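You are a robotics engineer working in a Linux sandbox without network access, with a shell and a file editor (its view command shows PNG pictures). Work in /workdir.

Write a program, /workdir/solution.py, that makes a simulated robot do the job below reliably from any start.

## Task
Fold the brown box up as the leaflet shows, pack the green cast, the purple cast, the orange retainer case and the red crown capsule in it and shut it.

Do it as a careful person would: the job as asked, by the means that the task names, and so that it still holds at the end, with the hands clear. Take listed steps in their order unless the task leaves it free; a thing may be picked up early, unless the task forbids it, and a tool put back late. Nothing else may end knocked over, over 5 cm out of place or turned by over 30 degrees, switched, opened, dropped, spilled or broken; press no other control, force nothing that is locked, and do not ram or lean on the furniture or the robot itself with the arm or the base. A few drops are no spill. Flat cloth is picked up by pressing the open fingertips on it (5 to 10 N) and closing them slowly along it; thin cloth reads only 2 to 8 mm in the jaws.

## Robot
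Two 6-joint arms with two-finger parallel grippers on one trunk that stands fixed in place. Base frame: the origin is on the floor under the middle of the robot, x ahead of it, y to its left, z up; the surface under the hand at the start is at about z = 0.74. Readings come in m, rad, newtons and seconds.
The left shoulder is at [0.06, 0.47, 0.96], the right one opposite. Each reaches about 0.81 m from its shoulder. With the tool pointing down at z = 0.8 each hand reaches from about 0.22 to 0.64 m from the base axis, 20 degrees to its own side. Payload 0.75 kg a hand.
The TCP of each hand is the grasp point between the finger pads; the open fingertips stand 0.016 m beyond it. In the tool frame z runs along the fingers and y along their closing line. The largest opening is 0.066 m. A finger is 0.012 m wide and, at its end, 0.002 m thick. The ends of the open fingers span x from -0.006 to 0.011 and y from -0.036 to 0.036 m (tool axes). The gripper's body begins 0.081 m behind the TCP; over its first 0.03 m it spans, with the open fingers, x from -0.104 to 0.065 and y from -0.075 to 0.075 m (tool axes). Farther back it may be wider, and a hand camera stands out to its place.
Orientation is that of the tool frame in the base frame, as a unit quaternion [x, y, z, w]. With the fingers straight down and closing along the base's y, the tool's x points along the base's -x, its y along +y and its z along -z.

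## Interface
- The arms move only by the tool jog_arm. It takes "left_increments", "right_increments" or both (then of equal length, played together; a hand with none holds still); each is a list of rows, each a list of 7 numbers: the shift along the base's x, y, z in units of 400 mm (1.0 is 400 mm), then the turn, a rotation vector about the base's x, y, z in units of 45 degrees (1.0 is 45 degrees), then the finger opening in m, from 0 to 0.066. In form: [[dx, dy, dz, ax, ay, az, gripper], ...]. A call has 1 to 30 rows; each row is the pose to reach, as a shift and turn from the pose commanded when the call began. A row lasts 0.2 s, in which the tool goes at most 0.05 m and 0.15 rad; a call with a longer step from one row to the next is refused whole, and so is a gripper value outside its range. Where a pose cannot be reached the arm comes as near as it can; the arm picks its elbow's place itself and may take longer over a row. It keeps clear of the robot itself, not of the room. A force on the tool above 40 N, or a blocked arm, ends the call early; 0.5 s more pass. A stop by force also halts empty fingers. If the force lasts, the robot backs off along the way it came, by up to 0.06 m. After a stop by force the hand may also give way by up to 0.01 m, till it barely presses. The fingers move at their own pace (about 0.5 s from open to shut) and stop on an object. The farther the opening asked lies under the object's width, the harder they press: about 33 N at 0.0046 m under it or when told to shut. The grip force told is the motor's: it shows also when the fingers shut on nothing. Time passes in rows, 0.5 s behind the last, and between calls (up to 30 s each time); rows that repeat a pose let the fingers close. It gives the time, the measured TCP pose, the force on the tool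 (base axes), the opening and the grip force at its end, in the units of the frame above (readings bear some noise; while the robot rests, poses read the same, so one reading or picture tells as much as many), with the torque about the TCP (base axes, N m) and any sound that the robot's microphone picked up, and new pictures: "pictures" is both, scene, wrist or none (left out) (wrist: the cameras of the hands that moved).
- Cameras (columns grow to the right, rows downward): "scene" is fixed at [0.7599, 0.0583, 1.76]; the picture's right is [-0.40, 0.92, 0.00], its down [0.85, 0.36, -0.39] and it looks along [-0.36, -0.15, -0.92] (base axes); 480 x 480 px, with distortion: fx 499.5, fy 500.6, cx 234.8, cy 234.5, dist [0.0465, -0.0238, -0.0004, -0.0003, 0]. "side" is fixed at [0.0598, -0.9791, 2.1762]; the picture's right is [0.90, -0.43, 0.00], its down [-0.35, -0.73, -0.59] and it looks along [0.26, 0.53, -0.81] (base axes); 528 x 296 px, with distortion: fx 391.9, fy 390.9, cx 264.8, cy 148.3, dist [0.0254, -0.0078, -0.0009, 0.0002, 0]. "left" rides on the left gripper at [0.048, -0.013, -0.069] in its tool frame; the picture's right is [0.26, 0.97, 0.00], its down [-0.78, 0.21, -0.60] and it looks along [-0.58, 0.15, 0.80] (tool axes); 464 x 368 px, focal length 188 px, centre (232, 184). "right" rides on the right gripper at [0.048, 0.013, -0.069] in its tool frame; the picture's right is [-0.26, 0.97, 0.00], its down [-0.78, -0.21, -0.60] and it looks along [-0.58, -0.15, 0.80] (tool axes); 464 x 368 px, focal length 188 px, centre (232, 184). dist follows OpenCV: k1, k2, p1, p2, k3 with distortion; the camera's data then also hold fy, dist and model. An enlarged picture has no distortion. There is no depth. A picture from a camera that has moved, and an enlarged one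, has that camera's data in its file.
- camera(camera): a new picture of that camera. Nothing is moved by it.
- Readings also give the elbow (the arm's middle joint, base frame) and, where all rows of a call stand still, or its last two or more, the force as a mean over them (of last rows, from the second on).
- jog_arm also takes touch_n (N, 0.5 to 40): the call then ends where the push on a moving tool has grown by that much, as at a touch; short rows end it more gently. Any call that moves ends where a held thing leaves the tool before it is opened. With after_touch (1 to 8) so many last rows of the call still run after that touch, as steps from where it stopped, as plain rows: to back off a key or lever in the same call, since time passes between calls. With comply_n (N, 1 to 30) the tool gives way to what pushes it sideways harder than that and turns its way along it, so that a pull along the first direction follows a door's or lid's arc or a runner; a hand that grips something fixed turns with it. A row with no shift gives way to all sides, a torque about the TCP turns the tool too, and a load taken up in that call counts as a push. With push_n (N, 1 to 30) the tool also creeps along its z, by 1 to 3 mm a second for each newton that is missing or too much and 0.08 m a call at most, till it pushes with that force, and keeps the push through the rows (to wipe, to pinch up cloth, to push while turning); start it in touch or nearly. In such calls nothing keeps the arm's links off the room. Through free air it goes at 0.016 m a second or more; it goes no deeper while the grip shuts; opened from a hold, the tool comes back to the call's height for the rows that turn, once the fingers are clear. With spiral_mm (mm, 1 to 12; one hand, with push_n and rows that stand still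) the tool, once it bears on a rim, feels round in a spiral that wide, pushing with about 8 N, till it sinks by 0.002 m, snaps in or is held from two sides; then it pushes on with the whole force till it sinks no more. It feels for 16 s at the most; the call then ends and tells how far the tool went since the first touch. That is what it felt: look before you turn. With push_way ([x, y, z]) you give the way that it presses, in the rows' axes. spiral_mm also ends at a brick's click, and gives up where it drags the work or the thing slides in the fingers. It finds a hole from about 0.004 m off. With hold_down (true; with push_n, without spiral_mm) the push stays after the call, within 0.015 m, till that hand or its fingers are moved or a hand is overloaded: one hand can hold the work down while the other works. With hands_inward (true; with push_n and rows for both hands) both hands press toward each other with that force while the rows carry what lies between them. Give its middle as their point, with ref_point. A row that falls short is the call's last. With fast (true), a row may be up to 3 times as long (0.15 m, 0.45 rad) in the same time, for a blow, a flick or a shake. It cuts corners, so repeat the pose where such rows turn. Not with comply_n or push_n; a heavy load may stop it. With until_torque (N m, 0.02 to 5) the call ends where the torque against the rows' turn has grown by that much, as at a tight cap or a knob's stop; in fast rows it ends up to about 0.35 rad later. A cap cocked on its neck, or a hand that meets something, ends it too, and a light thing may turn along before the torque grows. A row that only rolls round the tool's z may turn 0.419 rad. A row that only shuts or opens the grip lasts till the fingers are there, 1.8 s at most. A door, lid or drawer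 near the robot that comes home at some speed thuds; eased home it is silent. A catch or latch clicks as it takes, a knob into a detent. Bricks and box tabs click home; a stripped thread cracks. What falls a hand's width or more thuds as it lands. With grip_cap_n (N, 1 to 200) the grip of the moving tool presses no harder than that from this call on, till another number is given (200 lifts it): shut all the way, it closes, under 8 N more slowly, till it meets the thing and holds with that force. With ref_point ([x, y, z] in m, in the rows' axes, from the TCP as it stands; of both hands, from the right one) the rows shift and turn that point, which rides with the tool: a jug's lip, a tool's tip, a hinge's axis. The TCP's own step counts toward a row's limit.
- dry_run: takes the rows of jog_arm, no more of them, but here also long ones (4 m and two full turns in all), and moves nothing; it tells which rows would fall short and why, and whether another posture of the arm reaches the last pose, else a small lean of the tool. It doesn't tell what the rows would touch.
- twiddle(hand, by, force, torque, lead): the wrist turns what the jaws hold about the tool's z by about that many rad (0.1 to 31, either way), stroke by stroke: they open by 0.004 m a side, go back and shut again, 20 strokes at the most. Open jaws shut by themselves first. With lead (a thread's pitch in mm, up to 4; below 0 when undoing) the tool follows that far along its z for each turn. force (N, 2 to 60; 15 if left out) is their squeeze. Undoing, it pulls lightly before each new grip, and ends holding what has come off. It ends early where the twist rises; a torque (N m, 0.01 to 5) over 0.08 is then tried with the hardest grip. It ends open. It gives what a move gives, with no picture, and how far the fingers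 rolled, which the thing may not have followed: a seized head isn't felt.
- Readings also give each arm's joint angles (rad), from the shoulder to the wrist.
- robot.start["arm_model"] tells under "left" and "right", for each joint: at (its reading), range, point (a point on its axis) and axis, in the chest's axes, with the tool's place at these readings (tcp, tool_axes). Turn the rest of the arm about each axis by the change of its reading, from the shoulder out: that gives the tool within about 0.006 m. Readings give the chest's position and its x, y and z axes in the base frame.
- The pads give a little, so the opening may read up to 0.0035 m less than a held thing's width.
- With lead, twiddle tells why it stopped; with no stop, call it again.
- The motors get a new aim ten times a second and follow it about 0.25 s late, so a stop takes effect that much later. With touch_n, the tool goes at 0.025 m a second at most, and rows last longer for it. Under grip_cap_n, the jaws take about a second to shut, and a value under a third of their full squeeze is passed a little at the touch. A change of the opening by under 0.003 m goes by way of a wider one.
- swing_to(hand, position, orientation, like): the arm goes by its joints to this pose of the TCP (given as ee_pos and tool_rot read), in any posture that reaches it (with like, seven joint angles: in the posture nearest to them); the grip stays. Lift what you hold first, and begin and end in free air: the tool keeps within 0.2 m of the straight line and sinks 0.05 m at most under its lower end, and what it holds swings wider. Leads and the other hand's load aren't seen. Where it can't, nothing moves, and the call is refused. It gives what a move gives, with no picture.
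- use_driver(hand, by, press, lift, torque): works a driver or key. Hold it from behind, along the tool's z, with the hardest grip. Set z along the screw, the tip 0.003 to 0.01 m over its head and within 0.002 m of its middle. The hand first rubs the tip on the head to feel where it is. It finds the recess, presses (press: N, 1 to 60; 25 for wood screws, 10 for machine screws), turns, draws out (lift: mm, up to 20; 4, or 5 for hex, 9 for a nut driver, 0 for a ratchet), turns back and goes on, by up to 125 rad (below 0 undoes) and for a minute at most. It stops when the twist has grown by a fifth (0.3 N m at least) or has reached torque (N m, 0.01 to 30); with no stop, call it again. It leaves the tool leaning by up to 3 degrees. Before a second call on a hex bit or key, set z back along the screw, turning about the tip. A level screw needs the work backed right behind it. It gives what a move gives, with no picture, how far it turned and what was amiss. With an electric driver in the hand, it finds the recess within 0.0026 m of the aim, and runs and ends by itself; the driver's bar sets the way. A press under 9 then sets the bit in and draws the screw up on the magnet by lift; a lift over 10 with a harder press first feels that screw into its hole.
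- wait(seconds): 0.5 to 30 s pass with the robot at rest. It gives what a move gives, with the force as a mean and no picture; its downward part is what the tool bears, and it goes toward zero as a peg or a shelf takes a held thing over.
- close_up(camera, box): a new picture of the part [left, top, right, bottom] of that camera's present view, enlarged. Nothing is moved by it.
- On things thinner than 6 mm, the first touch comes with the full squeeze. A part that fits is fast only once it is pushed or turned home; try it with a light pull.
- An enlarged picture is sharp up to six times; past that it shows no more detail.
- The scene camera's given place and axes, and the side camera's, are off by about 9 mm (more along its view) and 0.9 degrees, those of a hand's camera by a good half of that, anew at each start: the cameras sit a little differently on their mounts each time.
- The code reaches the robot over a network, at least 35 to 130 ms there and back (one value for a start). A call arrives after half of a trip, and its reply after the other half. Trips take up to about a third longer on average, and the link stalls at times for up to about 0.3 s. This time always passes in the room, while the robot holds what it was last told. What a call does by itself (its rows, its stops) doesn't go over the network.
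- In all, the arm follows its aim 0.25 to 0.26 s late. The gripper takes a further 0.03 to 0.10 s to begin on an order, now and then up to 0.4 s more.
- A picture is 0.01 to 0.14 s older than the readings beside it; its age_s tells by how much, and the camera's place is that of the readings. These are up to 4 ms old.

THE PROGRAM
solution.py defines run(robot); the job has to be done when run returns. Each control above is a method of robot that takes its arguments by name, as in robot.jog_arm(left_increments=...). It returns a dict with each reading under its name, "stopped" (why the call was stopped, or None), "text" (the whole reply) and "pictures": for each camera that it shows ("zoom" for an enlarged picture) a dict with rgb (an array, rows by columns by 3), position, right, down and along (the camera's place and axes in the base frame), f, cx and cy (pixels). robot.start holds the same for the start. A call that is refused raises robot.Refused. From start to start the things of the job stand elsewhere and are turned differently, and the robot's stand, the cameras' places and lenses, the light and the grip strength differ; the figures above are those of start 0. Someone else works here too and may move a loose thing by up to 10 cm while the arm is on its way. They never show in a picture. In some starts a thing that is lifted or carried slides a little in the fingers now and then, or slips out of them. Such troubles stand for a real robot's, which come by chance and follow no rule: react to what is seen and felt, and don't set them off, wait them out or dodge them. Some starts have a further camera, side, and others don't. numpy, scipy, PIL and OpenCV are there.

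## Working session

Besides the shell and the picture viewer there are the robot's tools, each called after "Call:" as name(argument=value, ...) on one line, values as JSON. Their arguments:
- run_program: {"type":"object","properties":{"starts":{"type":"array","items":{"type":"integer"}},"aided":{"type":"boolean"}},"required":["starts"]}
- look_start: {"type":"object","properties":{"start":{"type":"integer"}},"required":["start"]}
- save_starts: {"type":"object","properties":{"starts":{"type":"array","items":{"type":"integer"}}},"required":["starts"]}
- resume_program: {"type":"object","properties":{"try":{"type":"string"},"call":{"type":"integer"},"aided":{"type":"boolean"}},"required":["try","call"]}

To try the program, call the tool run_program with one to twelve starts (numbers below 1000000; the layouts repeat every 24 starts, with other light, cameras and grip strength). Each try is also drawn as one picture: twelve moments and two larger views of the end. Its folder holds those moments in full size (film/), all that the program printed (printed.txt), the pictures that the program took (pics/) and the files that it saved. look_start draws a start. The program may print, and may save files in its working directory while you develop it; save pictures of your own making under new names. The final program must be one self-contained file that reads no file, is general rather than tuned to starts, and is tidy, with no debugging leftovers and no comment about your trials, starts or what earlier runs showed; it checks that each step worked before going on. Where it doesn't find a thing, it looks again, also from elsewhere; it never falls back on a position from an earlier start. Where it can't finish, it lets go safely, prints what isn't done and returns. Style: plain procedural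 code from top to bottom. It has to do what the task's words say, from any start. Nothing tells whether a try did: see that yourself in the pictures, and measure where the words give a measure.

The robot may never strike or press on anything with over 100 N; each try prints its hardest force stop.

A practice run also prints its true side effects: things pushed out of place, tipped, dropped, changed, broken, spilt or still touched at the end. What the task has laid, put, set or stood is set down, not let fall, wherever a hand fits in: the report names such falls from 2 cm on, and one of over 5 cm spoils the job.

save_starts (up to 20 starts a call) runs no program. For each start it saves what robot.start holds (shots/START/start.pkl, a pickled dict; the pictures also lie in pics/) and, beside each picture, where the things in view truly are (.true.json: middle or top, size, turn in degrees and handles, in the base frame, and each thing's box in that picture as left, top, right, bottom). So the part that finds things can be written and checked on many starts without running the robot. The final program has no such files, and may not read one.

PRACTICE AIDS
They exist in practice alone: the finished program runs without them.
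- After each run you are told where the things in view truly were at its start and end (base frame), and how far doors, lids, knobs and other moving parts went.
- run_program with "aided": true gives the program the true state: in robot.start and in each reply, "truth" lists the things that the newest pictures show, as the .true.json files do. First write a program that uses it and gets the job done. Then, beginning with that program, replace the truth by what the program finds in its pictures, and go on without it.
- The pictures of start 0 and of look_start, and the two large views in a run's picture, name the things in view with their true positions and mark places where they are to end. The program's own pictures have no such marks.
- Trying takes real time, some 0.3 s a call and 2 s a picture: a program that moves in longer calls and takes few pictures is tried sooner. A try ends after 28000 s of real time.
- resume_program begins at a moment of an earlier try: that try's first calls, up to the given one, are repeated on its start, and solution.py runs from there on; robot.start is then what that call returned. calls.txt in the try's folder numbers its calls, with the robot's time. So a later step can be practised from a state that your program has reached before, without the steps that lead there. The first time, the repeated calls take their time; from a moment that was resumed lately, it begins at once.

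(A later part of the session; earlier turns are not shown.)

```bash
cd /workdir && cat src/f_fold.py
```

```text
# ---------------------------------------------------------------- folding

def crease_sides():
    """Hold the far side down, lift the blank by its near edge and twist the near side, so that both stay raised.

    The edge is lifted by the friction of one fingertip, which the gripper keeps pressed against it.
    """
    place_blank(max(0.375, now["edge"] + 0.115), 0.045, -25)
    spot = (0.112, 0.04, CARD)
    hold("right", spot, lean_for("right", spot), 20, -4 * X)
    hinge, axes = (np.array([0.0915, 0.066, CARD / 2]), -X, UP), ry(-12) @ aim(0, 0, -90)

    def pose(tilt, slope):
        return placed(on_arc(hinge, tilt, 0.183) + ry(slope - 90) @ UP * 0.025, ry(slope - 78) @ axes)

    beside = finger_at(on_arc(hinge, 0, 0.2325), axes, -1, OPEN)
    travel("left", raised(beside, 0.016), OPEN)
    move("left", [beside], 0.004, force=-7 * UP, rest=1)
    grip("left", 0.054, cap=10)
    grip("left", 0.0, cap=5)
    angle, radius = polar(fingertip("left", -1), hinge)
    sweep("left", hinge, [(angle, radius, axes, 5, -2), (3, radius, axes, 6, 1), (40, radius, axes, 6, 2.5)])
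    widths = np.linspace(opening("left"), 0, 6)
    follow({"left": between(where("left"), pose(39, 78), count=6)}, {"left": widths}, rest=1, grip_cap_n=200)
    check_pinch("left")
    pause(6)
    follow({"left": [pose(*row) for row in spread([(39, 78), (20, 98)], 12)]})
    pause(3)
    check_pinch("left")
    follow({"left": [pose(*row) for row in spread([(20, 98), (19, 65)], 7)]})
    release("left")
    release("right")
    now["angles"].update({"far side": 18, "near side": 40})
    look()


def fold_side(sign):
    """Get a finger under a side and bend it far past upright, so that it springs back to upright."""
    name, (hand, helper) = SIDES[sign] + " side", HANDS[::-sign]
    place_blank(max(0.375, now["edge"] + 0.11), 0.045, -25)
    along = -0.055 if sign > 0 else 0.06
    hold(helper, (-0.01 * sign, -0.7 * along, CARD), aim(-90 * sign, 33, -90 * sign - 30), 22)
    lean = 12 + max(0, now["box"][0] - 0.375) * 300 * (sign > 0)
    low, high = (ry(tilt * sign) @ aim(90 * sign, lean, 90 * sign) for tilt in (20, 8))
    hinge, under = (np.array([0.0915 * sign, along, CARD / 2]), sign * X, UP), np.clip(now["angles"][name] - 14, 2, 25)
    travel(hand, finger_at(on_arc(hinge, under, 0.06) + 0.012 * UP, low, -1, OPEN), OPEN)
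    bend(hand, hinge, [(under + 10, 0.064, low, 0, 0), (under, 0.056, low, 0, 0), (under, 0.038, low, 5, 0),
                       (under + 16, 0.038, low, 6, 6), (48, 0.036, low, 3, 6), (75, 0.035, high, 0, 5),
                       (130, 0.035, high, 0, 5), (147, 0.035, high, 0, 9)])
    sweep(hand, hinge, [(142, 0.035, high, 0, 4), (76, 0.037, high, 0, 0), (68, 0.06, high, 0, 0)])
    now["angles"].update({name: 89, SIDES[sign] + " front ear": -22, SIDES[sign] + " back ear": -22})
    look()
    check(find_angle([overview(), inspect()], name, np.arange(0, 96, 5)) > 62, "the %s does not stand" % name)
    now["angles"][name] = 89


def fold_ear(sign, end):
    """Pinch an ear and twist it round into the box; end is -1 at the front and 1 at the back."""
    if end < 0:
        hand, name = "right", SIDES[sign] + " front ear"
        place_blank(max(0.385, now["edge"] + 0.075), 0.03, 0)
        hold("left", (0, 0.07, CARD), aim(-90, 40, 0), 16)
    else:
        hand, name = "left", SIDES[sign] + " back ear"
        place_box()
        hold_front_wall(-0.055 * sign)
    pivot = np.array([0.092 * sign, 0.0782 * end, 0.011])
    tilt = np.degrees(np.arcsin(np.clip((np.hypot(*(at(*pivot) - SHOULDER[hand])[:2]) - 0.57) / 0.216, 0, 0.15)))

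    def pose(angle):
        return placed(pivot + rz(angle * sign * end) @ Y * 0.036 * end, aim(-50 * end, tilt, (angle - 90) * sign * end))

    start = now["angles"].get(name, -15)
    pinch(hand, pose(start), 0.055)
    follow({hand: [pose(angle) for angle in np.arange(start + 5, 141, 5)]})
    pause(13)
    check_pinch(hand)
    follow({hand: [pose(angle) for angle in np.arange(133, 80, -7)]})
    release(hand)
    now["angles"][name] = 84


def raise_front_wall():
    """Lift the front edge and plough under it until the front wall stands against the ears."""
    hold("left", (0, 0.04, CARD), aim(-90, 42, 0), 24)
    low, high, hinge = aim(90, 20, 0), aim(90, 10, 0), (np.array([0, -0.0816, CARD / 2]), -Y, UP)
    angle, start = catch_edge("right", hinge, 0.0954, low)
    angle, radius = sweep("right", hinge, [(angle, start, low, 6, 0), (12, start, low, 6.5, 1.5)])
    sweep("right", hinge, [(angle, radius, low, 6, 2), (22, 0.091, low, 5, 3), (40, 0.089, low, 3, 3)])
    sweep("right", hinge, [(40, 0.089, low, 3, 3), (46, 0.06, low, 3, 4), (60, 0.042, low, 1, 5), (76, 0.04, high, 0, 4)])
    pause(4)
    sweep("right", hinge, [(76, 0.04, high, 0, 2), (60, 0.07, high, 0, 0), (52, 0.115, high, 0, 0)])
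    picture = inspect(-0.05)
    check(find_angle([picture, overview()], "front wall", np.arange(0, 91, 4)) > 25, "the front wall stays down")


def roll_inner_wall():
    """Push the inner wall over the ears and down, and pinch it against the front wall until its tabs click."""
    hold("left", (0, 0.04, CARD), aim(-90, 42, 0), 24)
    stages = [(np.array([0, y, z]) / 1000, aim(90, tilt, 0), width / 1000, np.array([0, onward, -down]))
              for y, z, tilt, width, onward, down in (
                  (-168, 52, 24, 0, 0, 0), (-120, 66, 24, 30, 0, 0), (-92, 88, 24, 56, 1, 0), (-75, 87, 24, 56, 6, 3),
                  (-61, 79, 24, 56, 4, 6), (-50, 64, 24, 56, 1, 7), (-48, 55, 22, 42, 0, 7), (-48, 44, 14, 39, 0, 10),
                  (-48, 30, 8, 38, 0, 9), (-51, 17, 2, 35, 0, 6), (-56, 11, 2, 30, 0, 3))]
    travel("right", placed(*stages[0][:2]), 0.0, 0.11)
    lead("right", stages)
    move("right", [placed((0, -0.078, 0.012), aim(90, 4, 0))], 0.003, width=0.0, rest=2)
    point, clicks = in_box(where("right")[0]), now["reply"]["text"].count("click")
    for force, tilt, cap in ((16, -5, 20), (22, 4, 20), (22, -5, 20), (28, 4, 26), (28, -5, 26), (28, 4, 14)):
        if clicks >= 2:
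            break
        follow({"right": between(where("right"), placed(point, aim(90, tilt, 0)), count=4)},
               forces={"right": -force * UP}, rest=1, grip_cap_n=cap)
        clicks += now["reply"]["text"].count("click")
    ease("right", -5 * UP)
    check(clicks, "the tabs do not click into their slots")
    now["angles"].update({"front wall": 90, "wall top": 85, "inner wall": 95, "far front ear": 90, "near front ear": 90})
    look()


def flap_pose(wall, lid, flap):
    return on_panel("flap", (0, 0.29), -Y, {"back wall": wall, "lid": lid, "flap": flap})


def raise_back_wall():
    """Tip the box to pinch the flap, and lead the lid up until the back wall stands against the ears."""
    place_box()
    hold_front_wall()
    wall, lid = (now["angles"].get(name, 0) for name in ("back wall", "lid"))
    if wall + lid < 20:
        tip_box([6, 12], 2)
        wall, lid = wall + 12, lid + 10
    pinch("left", flap_pose(wall, lid, 5), OPEN, 0.16)
    tip_box([6, -4], 10)
    path = [flap_pose(*row) for row in spread([(wall, lid, 5), (50, 6, -8), (90, 6, -12)], 12)]
    follow({"left": path}, forces={"left": np.array([-3 * axes[:, 2] for _, axes in path])})
    pause(10)
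    check_pinch("left")
    follow({"left": [flap_pose(*row) for row in spread([(90, 6, -12), (46, 6, 0)], 12)]})
    release("left")
    tip_box([0], 14)
    now["angles"].update({"back wall": 44, "lid": 3})
    look_at_lid()
    check(now["angles"]["back wall"] > 25, "the back wall stays down")


def look_at_lid():
    park("left")
    pictures = [overview()]
    find_angle(pictures, "back wall", np.arange(0, 80, 2))
    track(pictures, ("back wall", "lid"), (8, 4, 3))


def fold_wing(sign):
    """Pinch a wing from beyond the lid's edge and twist it far past square."""
    name = SIDES[sign] + " wing"
    hold_front_wall()
    look_at_lid()

    def pose(angle):
        return on_panel(name, (0.109 * sign, 0.245), -Y - np.interp(angle, [30, 120], [0, 0.6]) * sign * X, {name: angle})

    start = now["angles"].get(name, 0)
    pinch("left", pose(start), OPEN, 0.26)
    follow({"left": [pose(angle) for angle in np.arange(start + 5, 156, 5)]})
    pause(12)
    check_pinch("left")
    follow({"left": [pose(angle) for angle in np.arange(148, 90, -7)]})
    release("left")
    now["angles"][name] = 88


def fold_flap():
    """Pinch the flap and bend it past square."""
    hold_front_wall()
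    look_at_lid()
    wall, lid, flap = (now["angles"].get(name, 0) for name in ("back wall", "lid", "flap"))
    pinch("left", flap_pose(wall, lid, flap), OPEN, 0.26)
    follow({"left": [flap_pose(*row) for row in spread([(wall, lid, flap), (35, 8, 50), (25, 8, 100)], 13)]})
    pause(6)
    check_pinch("left")
    follow({"left": [flap_pose(*row) for row in spread([(25, 8, 100), (43, 5, 55)], 10)]})
    release("left")
    now["angles"].update({"back wall": 43, "lid": 5, "flap": 56})
    park("left")
    park("right")
    look_at_lid()
```

```bash
cd /workdir && cat src/c_see.py src/c_things.py
```

```text
# ---------------------------------------------------------------- pictures

def given_pose(picture):
    axes = np.stack([picture["right"], picture["down"], picture["along"]], 1)
    return np.array(picture["position"], float), Rotation.from_matrix(axes).as_matrix()


def take(camera, box=None):
    """A new picture, with what is needed to tell where it was taken from."""
    robot = now["robot"]
    reply = robot.close_up(camera=camera, box=box) if box else robot.camera(camera=camera)
    picture = dict(reply["pictures"]["zoom" if box else camera], camera=camera)
    picture["smooth"] = cv2.GaussianBlur(picture["rgb"].astype("f4"), (0, 0), 0.7)
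    if camera in HANDS:
        point, axes = read_pose(camera)
        lens, lens_axes = given_pose(picture)
        nominal = now[camera]["lens"]
        axes = lens_axes @ nominal[1].T
        picture["joints"] = inverse(camera, (lens - axes @ nominal[0], axes))
    return picture


def camera_pose(picture, offset=None, mount=None):
    """Where the camera truly was, by the calibration."""
    camera = picture["camera"]
    mount = now[camera]["mount"] if mount is None else mount
    if camera not in HANDS:
        point, axes = given_pose(picture)
        return point + mount[:3], turn(mount[3:]) @ axes
    offset = now[camera]["offset"] if offset is None else offset
    point, axes = forward(camera, picture["joints"] + offset)
    lens, lens_axes = now[camera]["lens"]
    return point + axes @ (lens + mount[:3]), axes @ turn(mount[3:]) @ lens_axes


def project(picture, pose, points):
    """Pixels and depths of points."""
    d = (np.atleast_2d(points) - pose[0]) @ pose[1]
    x, y = (d[:, :2] / np.maximum(d[:, 2:], 1e-3)).T
    if picture.get("dist") is not None:
        k = picture["dist"]
        r = np.minimum(x * x + y * y, 1.0)
        gain = 1 + k[0] * r + k[1] * r * r + k[4] * r ** 3
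        x, y = (x * gain + 2 * k[2] * x * y + k[3] * (r + 2 * x * x),
                y * gain + 2 * k[3] * x * y + k[2] * (r + 2 * y * y))
    pixels = np.c_[picture["cx"] + picture["f"] * x, picture["cy"] + picture.get("fy", picture["f"]) * y]
    return pixels, d[:, 2]


def colours_at(picture, pixels):
    pixels = np.clip(pixels, -1e4, 1e4).astype("f4")
    return cv2.remap(picture["smooth"], pixels[..., 0], pixels[..., 1], cv2.INTER_LINEAR)


def from_above(picture, xs, ys, z):
    """The picture as a map of the level z; rows run along x and columns along y."""
    x, y = np.meshgrid(xs, ys, indexing="ij")
    pixels, depth = project(picture, camera_pose(picture), np.c_[x.ravel(), y.ravel(), np.full(x.size, z)])
    pixels[depth < 0.02] = -10
    return colours_at(picture, pixels.reshape(*x.shape, 2))


def redness(colours):
    return np.log((colours[..., 0] + 4) / (colours[..., 2] + 4))


def outline(picture, pose, poses):
    """The edge samples that stand against the background in a picture: numbers, pixels, outward ways."""
    points, tangents = edge_points(poses), edge_points(poses, "tangents")
    height, width = picture["rgb"].shape[:2]
    pixels, depth = project(picture, pose, points)
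    numbers = np.nonzero((depth > 0.03) & (pixels > 4).all(1) & (pixels < [width - 5, height - 5]).all(1))[0]
    points, tangents, pixels = points[numbers], tangents[numbers], pixels[numbers]
    aside = np.cross(points - pose[0], tangents)
    aside *= (depth[numbers] / picture["f"] / (np.linalg.norm(aside, axis=1) + 1e-9))[:, None]
    free = [cast_rays(poses, pose[0], points + shift * aside)[1] < 0 for shift in (0.02, -0.02, 5, -5)]
    good = (free[0] & free[2] & ~free[1]) | (free[1] & free[3] & ~free[0])
    along = project(picture, pose, points + 1e-3 * tangents)[0] - pixels
    across = np.c_[-along[:, 1], along[:, 0]] / (np.linalg.norm(along, axis=1, keepdims=True) + 1e-12)
    across *= np.sign(((project(picture, pose, points + aside)[0] - pixels) * across).sum(1) * (free[0] - 0.5))[:, None]
    return numbers[good], pixels[good], across[good]


def find_edges(picture, pose, poses, reach):
    """Look across the expected outline, reach pixels either way, for the step from card to table."""
    numbers, pixels, across = outline(picture, pose, poses)
    if not len(numbers):
        return numbers, pixels, across
    steps, k = np.arange(-reach - 4, reach + 4.01, 0.5), 8
    line, along = pixels[:, None] + across[:, None] * steps[:, None], across[:, None, ::-1] * [1, -1]
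    profile = sum(colours_at(picture, line + shift * along) for shift in (-1, 0, 1)) / 3
    red, blue, bright = redness(profile), profile[..., 2], profile[..., 0]
    valid = (bright[:, :-2 * k] > 45) & (bright[:, 2 * k:] > 70) & (red[:, :-2 * k] - red[:, 2 * k:] > 0.12)
    rise = blue[:, k + 1:1 - k] - blue[:, k - 1:-k - 1]
    best = np.where(valid, rise, 0).argmax(1)
    rows = np.arange(len(best))
    good = valid[rows, best] & (rise[rows, best] > 4) & (best > 0) & (best < rise.shape[1] - 1)
    best = np.clip(best, 1, rise.shape[1] - 2)
    a, b, c = (rise[rows, best + i] for i in (-1, 0, 1))
    shift = steps[k:-k][best] + 0.5 * np.clip(0.5 * (a - c) / (a - 2 * b + c - 1e-6), -1, 1)
    return numbers[good], (pixels + across * shift[:, None])[good], across[good]


def edge_errors(picture, pose, points, edges):
    numbers, pixels, across = edges
    return ((project(picture, pose, points[numbers])[0] - pixels) * across).sum(1)


def match_box(picture, guess, span):
    """Search the table for the box's outline, turned by up to span degrees from a guess; gives match and place."""
    cell, eye = 0.004, camera_pose(picture)[0]
    xs, ys = np.arange(-0.05, 0.9, cell), np.arange(-0.6, 0.65, cell)
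    colours = from_above(picture, xs, ys, TABLE)
    bright = colours[..., 0] > 0.3 * np.percentile(colours[..., 0], 97)
    table = np.median(redness(colours)[colours[..., 2] > np.percentile(colours[..., 2], 93)])
    brown = (np.clip((redness(colours) - table - 0.15) / 0.15, 0, 1) * bright).astype("f4")
    best, half = (-1, None), 90
    for yaw in guess[2] + np.radians(np.arange(-span, span + 1, 3.0)):
        shape = np.zeros((2 * half + 1, 2 * half + 1), "f4")
        for name, (origin, axes) in panel_poses((*guess[:2], yaw)).items():
            corners = PANELS[name]["corners"] @ axes[:, :2].T + origin
            corners += (corners - eye) * (corners[:, 2:] - TABLE) / (eye[2] - corners[:, 2:])
            corners = (corners[:, :2] - guess[:2]) / cell + half
            cv2.fillPoly(shape, [np.round(corners[:, ::-1] * 16).astype("i4")], 1, shift=4)
        weights = 2 * shape - cv2.dilate(shape, np.ones((11, 11)))
        score = cv2.filter2D(brown, -1, weights / shape.sum(), borderType=cv2.BORDER_CONSTANT)
        i, j = np.unravel_index(score.argmax(), score.shape)
        if score[i, j] > best[0]:
            best = (score[i, j], np.array([xs[i], ys[j], yaw]))
    return best


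def fingertip_corners(hand):
    """The two corners of the open fingers that the hand's camera sees best, in the tool's axes."""
    return np.array([[0.006, side * 0.033, -0.0015] for side in (-1, 1)])


def fingertip_views(hand, plain):
    """An enlarged picture of each fingertip."""
    expected = project(plain, now[hand]["lens"], fingertip_corners(hand))[0]
    return [take(hand, [int(u - 44), int(v - 36), int(u + 44), int(v + 36)]) for u, v in expected]


def find_fingertips(hand, plain, views):
    """Pixels of the fingertip corners; the fingers are what is dark in all the views."""
    found = []
    for pictures, inward in zip(zip(*views), (1, -1)):
        red = np.max([picture["smooth"][..., 0] for picture in pictures], 0)
        dark = red < 0.5 * (np.percentile(red, 8) + np.percentile(red, 80))
        _, labels, stats, _ = cv2.connectedComponentsWithStats(dark.astype("u1"))
        rows, columns = np.nonzero(labels == 1 + stats[1:, cv2.CC_STAT_AREA].argmax())
        i = np.argmax(inward * (0.8 if (inward > 0) == (hand == "left") else 0.25) * columns - rows)
        ray = np.array([columns[i] - pictures[0]["cx"], rows[i] - pictures[0]["cy"]]) / pictures[0]["f"]
        found.append(ray * plain["f"] + [plain["cx"], plain["cy"]])
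    return plain, np.array(found)


def calibrate(pictures, tips, reaches):
    """Fit the blank's place, the joints' offsets and the cameras' mounts to pictures of the flat blank."""
    cameras = sorted({picture["camera"] for picture in pictures})
    spread = np.concatenate([[0.05, 0.05, 0.1]] + [
        [0.02, 0.012, 0.012, 0.05, 0.03, 0.03] + [0.004] * 3 + [0.007] * 3 if camera in HANDS
        else [1e-4] * 6 + [0.008] * 3 + [0.012] * 3 for camera in cameras])
    x = np.concatenate([now["box"]] + [np.r_[now[c]["offset"], now[c]["mount"]] for c in cameras])
    usual = np.r_[now["box"], np.zeros(len(x) - 3)]

    def pose_of(picture, x):
        part = x[3 + 12 * cameras.index(picture["camera"]):]
        return camera_pose(picture, part[:6], part[6:12])

    def errors(x, edges):
        points = edge_points(panel_poses(x[:3]))
        result = [edge_errors(picture, pose_of(picture, x), points, found) for picture, found in zip(pictures, edges)]
        for hand, (picture, pixels) in tips.items():
            mount, (lens, lens_axes) = x[9 + 12 * cameras.index(hand):], now[hand]["lens"]
            seen = project(picture, (lens + mount[:3], turn(mount[3:6]) @ lens_axes), fingertip_corners(hand))[0]
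            result += [(seen - pixels).ravel() / 2] * 40
        return np.concatenate(result + [(x - usual) / spread * 0.3] * 20)

    for reach in reaches:
        edges = [find_edges(picture, pose_of(picture, x), panel_poses(x[:3]), reach) for picture in pictures]
        fit = least_squares(errors, x, loss="cauchy", f_scale=reach / 4, x_scale=spread, args=(edges,), max_nfev=12)
        x = fit.x
    now["box"] = x[:3].copy()
    for i, camera in enumerate(cameras):
        now[camera]["offset"], now[camera]["mount"] = x[3 + 12 * i:9 + 12 * i], x[9 + 12 * i:15 + 12 * i]
    counts = [len(found[0]) for found in edges]
    return [(np.abs(part) < 1.2).sum() for part in np.split(fit.fun, np.cumsum(counts))[:-1]]


def track(pictures, loose=(), reaches=(14, 8, 4, 3)):
    """Fit the box's place and the angles of the loose panels to pictures; gives the edge samples that agree."""
    cameras = [camera_pose(picture) for picture in pictures]
    x = usual = np.r_[now["box"], [now["angles"].get(name, 0) for name in loose]]
    spread = np.array([0.01, 0.01, 0.05] + [15] * len(loose))

    def errors(x, edges):
        points = edge_points(panel_poses(x[:3], dict(zip(loose, x[3:]))))
        return np.concatenate([edge_errors(picture, pose, points, found)
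                               for picture, pose, found in zip(pictures, cameras, edges)] + [(x - usual) / spread])

    for reach in reaches:
        poses = panel_poses(x[:3], dict(zip(loose, x[3:])))
        edges = [find_edges(picture, pose, poses, reach) for picture, pose in zip(pictures, cameras)]
        fit = least_squares(errors, x, loss="cauchy", f_scale=reach / 3, x_scale=spread, args=(edges,), max_nfev=10)
        x = fit.x
    now["box"] = x[:3].copy()
    now["angles"].update(zip(loose, x[3:]))
    owners = np.concatenate([[name] * len(panel["points"]) for name, panel in PANELS.items()])
    owners = owners[np.concatenate([found[0] for found in edges])][np.abs(fit.fun[:-len(x)]) < 1.5]
    return {name: int((owners == name).sum()) for name in PANELS}


def find_angle(pictures, name, candidates):
    """Try angles of one hinge and keep the one whose outline agrees best with the pictures."""
    scores = np.zeros(len(candidates))
    for picture in pictures:
        pose = camera_pose(picture)
        for i, angle in enumerate(candidates):
            poses = panel_poses(angles={name: angle})
            edges = find_edges(picture, pose, poses, 4)
            scores[i] += np.exp(-(edge_errors(picture, pose, edge_points(poses), edges) / 3) ** 2).sum()
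    now["angles"][name] = float(candidates[scores.argmax()])
    return now["angles"][name]


def close_view(middle, radius):
    """An enlarged picture of a place from the scene camera."""
    plain = now["scene"]["picture"]
    pixels, depth = project(plain, camera_pose(plain), middle)
    size = plain["rgb"].shape[1::-1]
    half = int(min(radius * plain["f"] / depth[0], min(size) / 2))
    u, v = np.clip(pixels[0], half, np.array(size) - half).astype(int)
    return take("scene", [int(u - half), int(v - half), int(u + half), int(v + half)])


def overview():
    return close_view(at(0, 0.07, 0), 0.27)


# ---------------------------------------------------------------- the things to pack
# A thing's x axis is the line along which the fingers close on it. A shape is a set of
# points, each with the way it has to face to be seen (zero if any way will do).

FLOOR = TABLE + 0.004


def shape(*layers):
    """Points from half outlines in millimetres, each given with its heights."""
    points = [(x, y * side, z) for half, heights in layers for x, y in half for z in heights for side in (-1, 1)]
    return np.array(points) / 1000, np.zeros((len(points), 3))


CAST = [(27.5, 20.5), (17.5, 31), (-10, 27), (-24, 14), (-27.5, 0)], (0, 11.5)
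ARCH = [(24, 24), (19, 27), (8, 26), (-6, 20), (-16, 12), (-22, 3)]
CASE = [(24, 25), (21, 28), (2, 27.5), (-9, 24.5), (-18, 17), (-23, 8), (-25, 0)], (1, 25)
LABEL = shape(([(19.7, 19.7), (-19.7, 19.7)], (22,)))
WALL = shape(([(20, 19)], (0, 21)))[0]
WALLS = (np.vstack([WALL @ rz(a).T for a in range(0, 360, 90)]),
         np.repeat([rz(a)[:, 0] for a in range(0, 360, 90)], len(WALL), 0))

# The colours and shapes by which each thing is known.
THINGS = {"green cast": {"green": shape(CAST, (ARCH, (24,)))},
          "purple cast": {"purple": shape(CAST)},
          "orange retainer case": {"orange": shape(CASE), "glossy orange": shape(CASE)},
          "red crown capsule": {"white": LABEL, "shaded white": LABEL, "red": WALLS}}


def colour_mask(picture, colour):
    """The pixels of one colour, judged against the table's white."""
    levels = np.log(picture["smooth"] + 4)
    darkest = levels.min(2)
    levels -= np.median(levels[darkest > np.percentile(darkest, 88)], 0)
    red, blue, bright = levels[..., 0] - levels[..., 1], levels[..., 2] - levels[..., 1], levels.max(2)
    pale = (red > -0.05) & (red < 0.13) & (np.abs(blue - 0.03) < 0.13)
    masks = {"green": (red + blue < -0.16) & (red < -0.07) & (blue < 0.02) & (red > -0.33) & (bright > -1.7),
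             "purple": (blue + 0.6 * red > 0.22) & (red > -0.1) & (blue > 0.12 + 0.35 * red) & (bright > -1.9),
             "orange": ((red - blue > 0.8) | (red > 0.36)) & (blue < -0.2) & (bright > -1.3),
             "glossy orange": (red > 0.17) & (blue < -0.2) & ((red - blue > 0.7) | (red > 0.33) | (bright > -0.08)) & (bright > -1.5),
             "red": (red > 0.4) & (blue > -0.12), "white": pale & (bright > -0.25), "shaded white": pale & (bright > -0.55)}
    return cv2.morphologyEx(masks[colour].astype("u1"), cv2.MORPH_OPEN, np.ones((3, 3)))


def fit_shape(picture, pixels, points, normals):
    """The place (x, y, yaw) at which a shape best fills a patch of pixels, and the misfit in metres."""
    pose = camera_pose(picture)
    ways = np.array([rz(a)[:2, 0] for a in range(0, 360, 12)]).T
    extent = (pixels @ ways).max(0) + 0.5
    ray = pose[1] @ np.r_[(pixels.mean(0) - [picture["cx"], picture["cy"]]) / picture["f"], 1]
    depth = (FLOOR + 0.015 - pose[0][2]) / min(ray[2], -0.01)
    middle = (pose[0] + depth * ray)[:2]
    if np.abs(middle - [0.42, -0.1]).max() > 0.38:
        return None, np.inf

    def errors(place):
        axes = rz(np.degrees(place[2]))
        moved = points @ axes.T + [place[0], place[1], FLOOR]
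        facing = ((pose[0] - moved) * (normals @ axes.T)).sum(1)
        seen = project(picture, pose, moved[facing >= min(0, facing.max())])[0]
        return ((seen @ ways).max(0) - extent) * depth / picture["f"] * 1000

    starts = sorted((np.r_[middle, yaw] for yaw in np.radians(np.arange(0, 360, 30))), key=lambda x: np.abs(errors(x)).mean())
    if np.abs(errors(starts[0])).mean() > 20:
        return None, np.inf
    fit = min((least_squares(errors, x, loss="soft_l1", x_scale=[0.001, 0.001, 0.04], max_nfev=12) for x in starts),
              key=lambda fit: fit.cost)
    return fit.x, np.abs(fit.fun).mean() / 1000


def find_thing(name, picture):
    """The best place for a thing in a picture, and the misfit."""
    best = None, np.inf
    tooth = int(0.01 * picture["f"] / (camera_pose(picture)[0][2] - FLOOR))
    for colour, (points, normals) in THINGS[name].items():
        mask = colour_mask(picture, colour)
        joined = cv2.dilate(mask, np.ones((tooth, tooth))) if colour == "purple" else mask
        count, labels, stats, _ = cv2.connectedComponentsWithStats(joined)
        for label in 1 + np.argsort(-stats[1:, cv2.CC_STAT_AREA])[:6]:
            patch = (labels == label).astype("u1")
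            rim = cv2.findContours(patch, cv2.RETR_EXTERNAL, cv2.CHAIN_APPROX_SIMPLE)[0][0]
            least = max(25, (0.4 if colour == "red" else 0.75) * cv2.contourArea(cv2.convexHull(rim)))
            if least < cv2.contourArea(rim) < mask.size / 6:
                hull = cv2.convexHull(cv2.findNonZero(mask * patch))[:, 0].astype(float)
                best = min(best, fit_shape(picture, hull, points, normals), key=lambda found: found[1])
        if best[1] < 0.001:
            break
    return best
```

```bash
cd /workdir && cat src/g_pack.py src/h_shut.py src/i_run.py; cat mk.sh dev/dev.py dev/trace.py dev/tail.py; sed -n 1,60p bak/src_041/f_fold.py
```

```text
# ---------------------------------------------------------------- packing

# Where each thing goes in the box, clear of the room that the wings and the flap will need.
CELLS = {"green cast": (-0.038, 0.039), "purple cast": (0.038, 0.039),
         "orange retainer case": (-0.038, -0.027), "red crown capsule": (0.038, -0.027)}
GRIP_HEIGHT, CARRY_HEIGHT = 0.0115, 0.072


def thing_views():
    """Pictures of the tray and the box: from the hand where it is, from the scene camera, then from elsewhere."""
    yield take("right")
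    park("right")
    yield close_view(np.array([0.42, -0.17, TABLE]), 0.3)
    for x, y, roll in ((0.42, -0.38, 90), (now["box"][0], now["box"][1] - 0.09, 90), (0.3, -0.25, 0), (0.5, -0.2, -130)):
        travel("right", within_reach("right", (np.array([x, y, TABLE + 0.16]), aim(0, 0, roll))), OPEN, 0.16)
        yield take("right")


def search(name):
    """The place of a thing, from the first picture that shows it well, or else from the best one."""
    best = None, np.inf
    for picture in thing_views():
        best = min(best, find_thing(name, picture), key=lambda found: found[1])
        if best[1] < 0.0013:
            break
    check(best[1] < 0.003, "the %s is not to be seen" % name)
    return best[0]


def is_packed(name, place):
    points = next(iter(THINGS[name].values()))[0] @ rz(np.degrees(place[2])).T + [place[0], place[1], FLOOR]
    x, y, _ = np.array([in_box(point) for point in points]).T
    near_cell = np.linalg.norm(in_box(np.r_[place[:2], FLOOR])[:2] - CELLS[name]) < 0.016
    return near_cell and np.abs(x).max() < 0.082 and -0.063 < y.min() and y.max() < 0.08


def grasp_pose(place, tilt):
    """The fingers close along the thing's x axis, and the hand leans across it, away from the shoulder."""
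    reach = place[:2] - SHOULDER["right"][:2]
    lowest = np.degrees(np.arctan2(reach[1], reach[0])) - 65
    roll = (np.degrees(place[2]) + 90 - lowest) % 180 + lowest
    return np.r_[place[:2], TABLE + GRIP_HEIGHT], aim(roll, tilt, roll)


def pick(name, place, tilt):
    """Look at the thing from close by until it lies under the hand, and take it; gives the hand's pose."""
    for _ in range(4):
        if name == "red crown capsule":
            place[2] = (place[2] + np.pi / 4) % (np.pi / 2) - np.pi / 4
        pose = grasp_pose(place, tilt)
        if np.linalg.norm(where("right")[0] - backed(pose, 0.06)[0]) < 0.008 \
                and np.linalg.norm(turn_between(where("right")[1], pose[1])) < 0.15:
            break
        travel("right", backed(pose, 0.06), OPEN, 0.085)
        pause(0.5)
        place, misfit = find_thing(name, take("right"))
        check(misfit < 0.0035, "the %s is no longer where it was" % name)
    move("right", [backed(pose, 0.035)], 0.008)
    move("right", [pose], 0.008)
    check(grip("right", 0.0, cap=22) > 0.018, "the fingers have missed the %s" % name)
    return where("right")


def carry(name, poses, step, force=None):
    move("right", poses, step, force=force)
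    check(opening("right") > 0.018, "the %s has slipped from the fingers" % name)


def over(pose):
    return raised(pose, TABLE + CARRY_HEIGHT - pose[0][2])


def set_down(name, pose):
    carry(name, [over(pose), raised(pose, 0.012)], 0.01)
    carry(name, [raised(pose, -0.001)], 0.004, -4 * UP)
    grip("right", min(OPEN, opening("right") + 0.012))
    move("right", [backed(where("right"), 0.09)], 0.012)
    grip("right", OPEN)


def pack(name):
    """Bring a thing to its cell; if the box is gone meanwhile, put the thing back."""
    look()
    place_box()
    place = search(name)
    if is_packed(name, place):
        return
    tilt = 10 + max(0, now["box"][0] - 0.385) * 280
    source = pick(name, place, tilt)
    cell = (*CELLS[name], source[0][2] - TABLE), aim(90, tilt, 90)
    try:
        carry(name, [over(source)], 0.012)
        carry(name, [over(placed(*cell))], 0.02)
        refine()
        set_down(name, placed(*cell))
    except Trouble:
        if opening("right") > 0.018:
            set_down(name, source)
        raise
    check(is_packed(name, search(name)), "the %s does not lie in its place" % name)


# ---------------------------------------------------------------- shutting

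def outside_of(name, along, wall, lid, flap=0):
    """A point on the outer face of the lid or its flap, this far from its crease, in box axes."""
    origin, axes = panel_poses(angles={"back wall": wall, "lid": lid, "flap": flap})[name]
    return in_box(origin + axes @ [0, PANELS[name]["pivot"][1] + along, 0])


def lid_finger(wall, lid, along, tilt):
    """The left hand's pose with its front finger on the lid; the other finger comes to lie behind the back wall."""
    return finger_at(outside_of("lid", along, wall, lid), aim(-90, tilt, 0), -1, OPEN)


def flap_finger(lid, flap, along):
    """The right hand's pose with its shut fingers on the outside of the flap."""
    return placed(outside_of("flap", along, 91, lid, flap) - 0.0014 * Y, aim(90, 45, 0))


def shut_lid():
    """Bring the lid over with the left hand, steer the flap behind the front wall with the right, and press it home."""
    look()
    look_at_lid()
    wall, lid, ahead = now["angles"]["back wall"], min(8, now["angles"]["lid"]), box_pose()[1] @ Y
    hold("right", (0, -0.0785, 0.047), aim(90, 50, 0), 20)
    start = lid_finger(wall - 8, lid, 0.14, 52)
    travel("left", backed(start, 0.05), OPEN, 0.22)
    move("left", [start], 0.015)
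    stages = [(wall - 8, lid, 0.14, 52), (65, 8, 0.135, 48), (91, 14, 0.125, 44), (91, 30, 0.095, 40),
              (91, 42, 0.07, 36), (91, 55, 0.052, 33), (91, 67, 0.05, 31)]
    follow({"left": [lid_finger(*row) for row in spread(stages, 7)]})
    follow({"left": [lid_finger(91, 67, along, 31) for along in (0.053, 0.056, 0.059, 0.06)]},
           forces={"left": -3 * UP - 3 * ahead})
    now["angles"].update({"back wall": 91, "lid": 67})
    ease("right", -3 * UP)
    now["right"]["press"] = 0
    move("right", [backed(where("right"), 0.04), backed(flap_finger(67, 40, 0.022), 0.02)], 0.012)
    track([overview()], ("lid", "flap"), (8, 4, 3))
    follow({"right": [flap_finger(*row) for row in spread([(67, 40, 0.022), (67, 80, 0.02), (68, 108, 0.018)], 5)]},
           forces={"right": ahead * np.linspace(0, 7, 10)[:, None]})
    for stages in ([(68, 108, 31), (75, 110, 25)], [(75, 110, 25), (81, 110, 20)]):
        rows = spread(stages, 4)
        follow({"right": [flap_finger(lid, flap, 0.016) for lid, flap, tilt in rows],
                "left": [lid_finger(91, lid, 0.061, tilt) for lid, flap, tilt in rows]},
               forces={"right": 7 * ahead - 2 * UP, "left": -6 * UP - 5 * ahead})
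    move("right", [raised(backed(where("right"), 0.02), 0.01)], 0.008)
    axes = aim(90, 8, 0)
    move("right", [placed((0, -0.085, 0.09), aim(90, 35, 0)), placed((0, -0.067, 0.085), axes)], 0.012, width=0.024)
    move("right", [placed((0, -0.067, 0.05), axes)], 0.004, force=-10 * UP)
    now["right"]["press"] = 10
    pause(12)
    move("left", [backed(where("left"), 0.05)], 0.012)
    now["angles"].update({"back wall": 90, "lid": 90, "flap": 90})
    for hand in HANDS:
        park(hand)
    pictures = [overview(), inspect()]
    track(pictures, (), (10, 5, 3))
    shut = find_angle(pictures, "lid", np.arange(40, 96, 3)) > 82 and find_angle(pictures, "flap", np.arange(45, 96, 5)) > 70
    if not shut:
        now["angles"].update({"back wall": 52, "lid": 48, "flap": 65})
    check(shut, "the lid does not stay shut")


# ---------------------------------------------------------------- the job

def job():
    """The steps in their order: what each does, and the call that does it."""
    steps = [("find the blank", survey), ("crease the sides", crease_sides),
             ("fold up the far side", fold_side, 1), ("fold up the near side", fold_side, -1),
             ("turn in the far front ear", fold_ear, 1, -1), ("turn in the near front ear", fold_ear, -1, -1),
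             ("raise the front wall", raise_front_wall), ("roll the inner wall over", roll_inner_wall),
             ("turn in the far back ear", fold_ear, 1, 1), ("turn in the near back ear", fold_ear, -1, 1),
             ("raise the back wall", raise_back_wall),
             ("fold the far wing", fold_wing, 1), ("fold the near wing", fold_wing, -1), ("fold the flap", fold_flap)]
    return steps + [("pack the " + name, pack, name) for name in CELLS] + [("shut the lid", shut_lid)]


def do(title, step, *arguments):
    """Do a step; where its checks fail, let go, look again and repeat it. Tells whether it is done."""
    for attempt in range(5):
        try:
            if attempt:
                look()
            step(*arguments)
            return True
        except (Trouble, now["robot"].Refused) as trouble:
            print("Trying to %s: %s." % (title, trouble))
    return False


def run(robot):
    begin(robot)
    steps = job()
    while steps and do(*steps[0]):
        steps.pop(0)
    for hand in HANDS:
        try:
            park(hand)
        except (Trouble, robot.Refused) as trouble:
            print("The %s hand is not parked: %s." % (hand, trouble))
    print("Not done: %s." % ", ".join(step[0] for step in steps) if steps else "The box is packed and shut.")
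#!/bin/bash
# usage: mk.sh exp.py [state.pkl ...]
cd /workdir; e=$1; shift; cat src/*.py dev/dev.py dev/check.py dev/trace.py > solution.py
echo "BLOBS=[" >> solution.py; for f in "$@"; do echo "'$(base64 -w0 $f)'," >> solution.py; done; echo "]" >> solution.py
cat $e dev/tail.py >> solution.py; python3 -m py_compile solution.py


import pickle, time
np.set_printoptions(suppress=True,precision=4,linewidth=170,legacy='1.25')
_send=send
def send(orders,grips,**o):
    ok=_send(orders,grips,**o);r=now['reply']
    for l in r['text'].split('\n'):
        if not l.startswith(('t:','left_','right_','stops so far','chest','left joints','right joints')): print('   >>',l[:250])
    return ok
def inbox(p):
    o,a=box_pose();return a.T@(p-o)
def mm(v): return (np.array(v)*1000).round(1)
def finger(h,side=0):
    p,R=where(h);return p+R[:,1]*side*now['reply'][h+'_gripper_width']/2
NAMES={'left':'near','right':'far'}
def short(n):
    w=[NAMES.get(x,x) for x in n.split()[2:]]
    return ' '.join(w).replace('lid wing','wing').replace('lid flap','flap')
HIDE=[]
def truth(c=(0,0.07,0),radius=0.27,quiet=False,use=False):
    plain=now['scene']['picture'];px,d=project(plain,camera_pose(plain),at(*c));half=int(min(radius*plain['f']/d[0],240))
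    u,v=np.clip(px[0],half,480-half)
    r=now['robot'].close_up(camera='scene',box=[int(u-half),int(v-half),int(u+half),int(v+half)])
    T={t['name']:t for t in r.get('truth',[])};b=T.get('brown box')
    A={short(n):t['now'] for n,t in T.items() if 'now' in t}
    if use: now['angles'].update(A)
    if not quiet: print('      T',b and (b['centre'],b['yaw'],b['tilt']),' '.join('%s=%.0f'%(''.join(w[0] for w in n.split()) if ' ' in n else n,a) for n,a in A.items() if abs(a)>1.5 and not any(k in n for k in HIDE)))
    return A
def show(pic,name):
    im=pic['rgb'][...,::-1].copy();im=cv2.resize(im,None,fx=2,fy=2,interpolation=cv2.INTER_CUBIC);pose=camera_pose(pic);P=panel_poses();pts=edge_points(P)
    vis=cast_rays(P,pose[0],pts)[0]>0.999;px,d=project(pic,pose,pts[vis])
    for u,v in px[d>0.02]:
        if abs(u)<2000 and abs(v)<2000: cv2.circle(im,(int(2*u+1),int(2*v+1)),1,(255,0,0),-1)
    for u,v in find_edges(pic,pose,P,3)[1]: cv2.circle(im,(int(2*u+1),int(2*v+1)),1,(0,255,0),-1)
    cv2.imwrite(name+'.png',im)
def state():
    S={k:({a:b for a,b in v.items() if a!='picture'} if isinstance(v,dict) else v) for k,v in now.items() if k not in('robot','reply')}
    S['scene']['picture']={k:(v[...,:0] if k=='rgb' else v) for k,v in now['scene']['picture'].items() if k!='smooth'}
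    return S
def mark(name):
    r=now['robot'].wait(seconds=0.5);S=state();S['at']=np.r_[r['left_ee_pos'],r['right_ee_pos'],r['t']]
    pickle.dump(S,open(f'state_{name}.pkl','wb'));print('MARK',name,'t',r['t'])
def restore(robot):
    import base64
    r=robot.start;at_=np.r_[r['left_ee_pos'],r['right_ee_pos'],r['t']]
    S=min((pickle.loads(base64.b64decode(b)) for b in BLOBS),key=lambda S:np.abs((S['at']-at_)*([1]*6+[0.001])).sum())
    now.update(S);now.update(robot=robot,reply=robot.start)
def bx(R): return box_pose()[1]@R
def fp(P,R,side,w=OPEN): return (P-side*R[:,1]*w/2,R)
def rd(h,way=-1):
    r=now['reply'];F=box_pose()[1].T@np.array(r[h+'_force'])
    return 'tip%s w%.1f F%s'%(mm(fingertip(h,way)),opening(h)*1000,F.round().astype(int))

DEPTH=[0];TRUTH=[True];LAST={}
def tline(full=False):
    if not TRUTH[0]: return ''
    plain=now['scene']['picture'];px,d=project(plain,camera_pose(plain),at(0,0.02,0));half=int(min(0.33*plain['f']/d[0],240));u,v=np.clip(px[0],half,480-half)
    r=now['robot'].close_up(camera='scene',box=[int(u-half),int(v-half),int(u+half),int(v+half)])
    T={t['name']:t for t in r.get('truth',[])};b=T.get('brown box');out=[]
    if b: out.append('d(%.0f %.0f %.1f)'%(*(np.array(b['centre'][:2])-now['box'][:2])*1000,b['yaw']-np.degrees(now['box'][2]))+(' tilt%.0f'%b['tilt'] if b['tilt']>1 else ''))
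    for n,t in T.items():
        if 'now' in t:
            n=short(n);a=t['now']
            if abs(a-LAST.get(n,0))>(0.6 if full and abs(a)>3 else 2.5): out.append('%s=%.0f'%(''.join(w[0] for w in n.split()) if ' ' in n else n,a));LAST[n]=a
        elif n in THINGS:
            c=np.array(t['centre'])
            if n in LAST and np.linalg.norm(c-LAST[n])>0.003: out.append('%s@%s y%.0f t%.0f'%(n[:3],mm(in_box(c)).round().astype(int),t['yaw'],t.get('tilt',0)))
            if n not in LAST or np.linalg.norm(c-LAST[n])>0.003: LAST[n]=c
    return ' '.join(out)
def fmt(x):
    if isinstance(x,dict): return '' if 'rgb' in x else 'n=%d'%sum(x.values())
    if isinstance(x,(tuple,list,np.ndarray)): return '('+' '.join(fmt(y) for y in x)+')'
    if isinstance(x,(float,np.floating)): return '%.1f'%(x*1000) if abs(x)<0.6 else '%.2f'%x if abs(x)<4 else '%.0f'%x
    return '' if x is None else str(x)
def trace(name,tr=True,extra=None):
    f=globals()[name]
    def g(*a,**k):
        r=f(*a,**k)
        print('  ',name,*[x for x in a if isinstance(x,str)],fmt(r),extra(*a,**k) if extra else '',tline() if tr else '')
        return r
    globals()[name]=g
def hand_state(h,*a,**k): return 'w%.1f'%(opening(h)*1000)
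for n in ('sweep','catch_edge','pinch'): trace(n,n!='catch_edge',hand_state)
for n in ('bend','lead','refine','set_down','pick'): trace(n)
trace('look',True,lambda:fmt(now['box']))
trace('calibrate',False,lambda *a:str([(np.degrees(now[h]['mount'][3:]).round(1).tolist(),mm(now[h]['mount'][:3]).round().tolist()) for h in HANDS]));trace('grip',False);trace('find_angle',False);trace('find_thing',False);trace('match_box',False) if 0 else 0
trace('check_pinch',True,hand_state)
_track=track
def track(p,loose=(),*a):
    r=_track(p,loose,*a)
    if loose or sum(r.values())<120: print('   track',sum(r.values()),{n:(round(now['angles'][n]),r[n]) for n in loose})
    return r
_match=match_box
def match_box(*a):
    r=_match(*a)
    if r[0]<0.88: print('   match %.2f'%r[0])
    return r
_do=do
def do(title,step,*a):
    print('##',title);r=_do(title,step,*a);print('  =>',r,tline(True))
    if r: mark('%02d'%([s[0] for s in job()].index(title)+1))
    return r
_run=run
def run(robot):
    import sys,builtins
    log=open('log.txt','w');_p=builtins.print
    def p(*a,**k):
        a=[np.round(x,4) if isinstance(x,(float,tuple)) and not isinstance(x,str) and all(isinstance(y,float) for y in (x if isinstance(x,tuple) else [x])) else x for x in a]
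        _p(*a,file=log,**k);log.flush()
    globals()['print']=p
    try: _run(robot)
    except Trouble as e: _p('TROUBLE',e);p('TROUBLE',e)


# ---------------------------------------------------------------- folding

def crease_far_side():
    """Hold the far side down and lift the opposite edge, so that the far side stays a little raised.

    The edge is lifted by the friction of one fingertip, which the gripper keeps pressed against it.
    """
    spot = (0.112, 0.04, CARD)
    hold("right", spot, lean_for("right", spot), 20)
    hinge, axes = (np.array([0.0915, 0.066, CARD / 2]), -X, UP), ry(-12) @ aim(0, 0, -90)
    catch_edge("left", hinge, 0.2282, axes)
    grip("left", 0.0, cap=4)
    angle, radius = polar(fingertip("left", -1), hinge)
    lifted = sweep("left", hinge, [(angle, radius, axes, 6, 0), (7, radius, axes, 6, 1), (33, radius, axes, 6, 2.5)])
    pause(4)
    held = opening("left") > 0.012 and lifted[1] > radius - 0.012
    sweep("left", hinge, [(33, radius, axes, 5, 0), (14, radius, axes, 4, 0)])
    grip("left", OPEN)
    sweep("left", hinge, [(14, radius + 0.006, axes, 0, 0), (14, radius + 0.014, axes, 0, 0)])
    release("right")
    check(held, "the fingertip does not hold the card's edge")
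    now["angles"]["far side"] = 11


def crease_near_side():
    """Hold the near side down and tip the box up by the far side, so that the near side stays a little raised."""
    hold("left", (-0.112, 0.055, CARD), aim(-90, 20, -90), 20)
    lean = ry(90 - now["angles"]["far side"])
    axes = lean @ aim(90, 15 + max(0, now["box"][0] - 0.375) * 250, 90)
    pinch("right", placed(lean @ UP * 0.02 + [0.0915, 0, CARD / 2], axes), 0.03)
    (point, axes), centre = where("right"), at(-0.0915, 0, CARD / 2)
    turns = [turn(box_pose()[1] @ Y * angle) for angle in np.radians(np.linspace(0, -37, 15))]
    arc = [(centre + turned @ (point - centre), turned @ axes) for turned in turns]
    follow({"right": arc[1:]}, forces={"right": 3 * UP})
    pause(4)
    check_pinch("right")
    follow({"right": arc[-2:5:-1]})
    release("right")
    release("left")
    now["angles"]["near side"] = 12


def fold_side(sign):
    """Get a finger under a side and bend it far past upright, so that it springs back to upright."""
    name, (hand, helper) = SIDES[sign] + " side", HANDS[::-sign]
    place_blank(max(0.375, now["edge"] + 0.11), 0.045, -25)
    if now["angles"].get(name, 0) < 6:
        crease_far_side() if sign > 0 else crease_near_side()
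        look()
    along = -0.055 if sign > 0 else 0.06
    hold(helper, (-0.01 * sign, -0.7 * along, CARD), aim(-90 * sign, 33, -90 * sign - 30), 22)
    lean = 12 + max(0, now["box"][0] - 0.375) * 300 * (sign > 0)
    low, high = (ry(tilt * sign) @ aim(90 * sign, lean, 90 * sign) for tilt in (20, 8))
    hinge = np.array([0.0915 * sign, along, CARD / 2]), sign * X, UP
    angle, radius = catch_edge(hand, hinge, 0.042, low)
    bend(hand, hinge, [(angle, radius, low, 9, 2), (20, radius, low, 7, 6), (45, radius - 0.002, low, 3, 6),
                       (75, 0.035, high, 0, 5), (130, 0.035, high, 0, 5), (147, 0.035, high, 0, 9)])
    sweep(hand, hinge, [(142, 0.035, high, 0, 4), (76, 0.037, high, 0, 0), (68, 0.06, high, 0, 0)])
```

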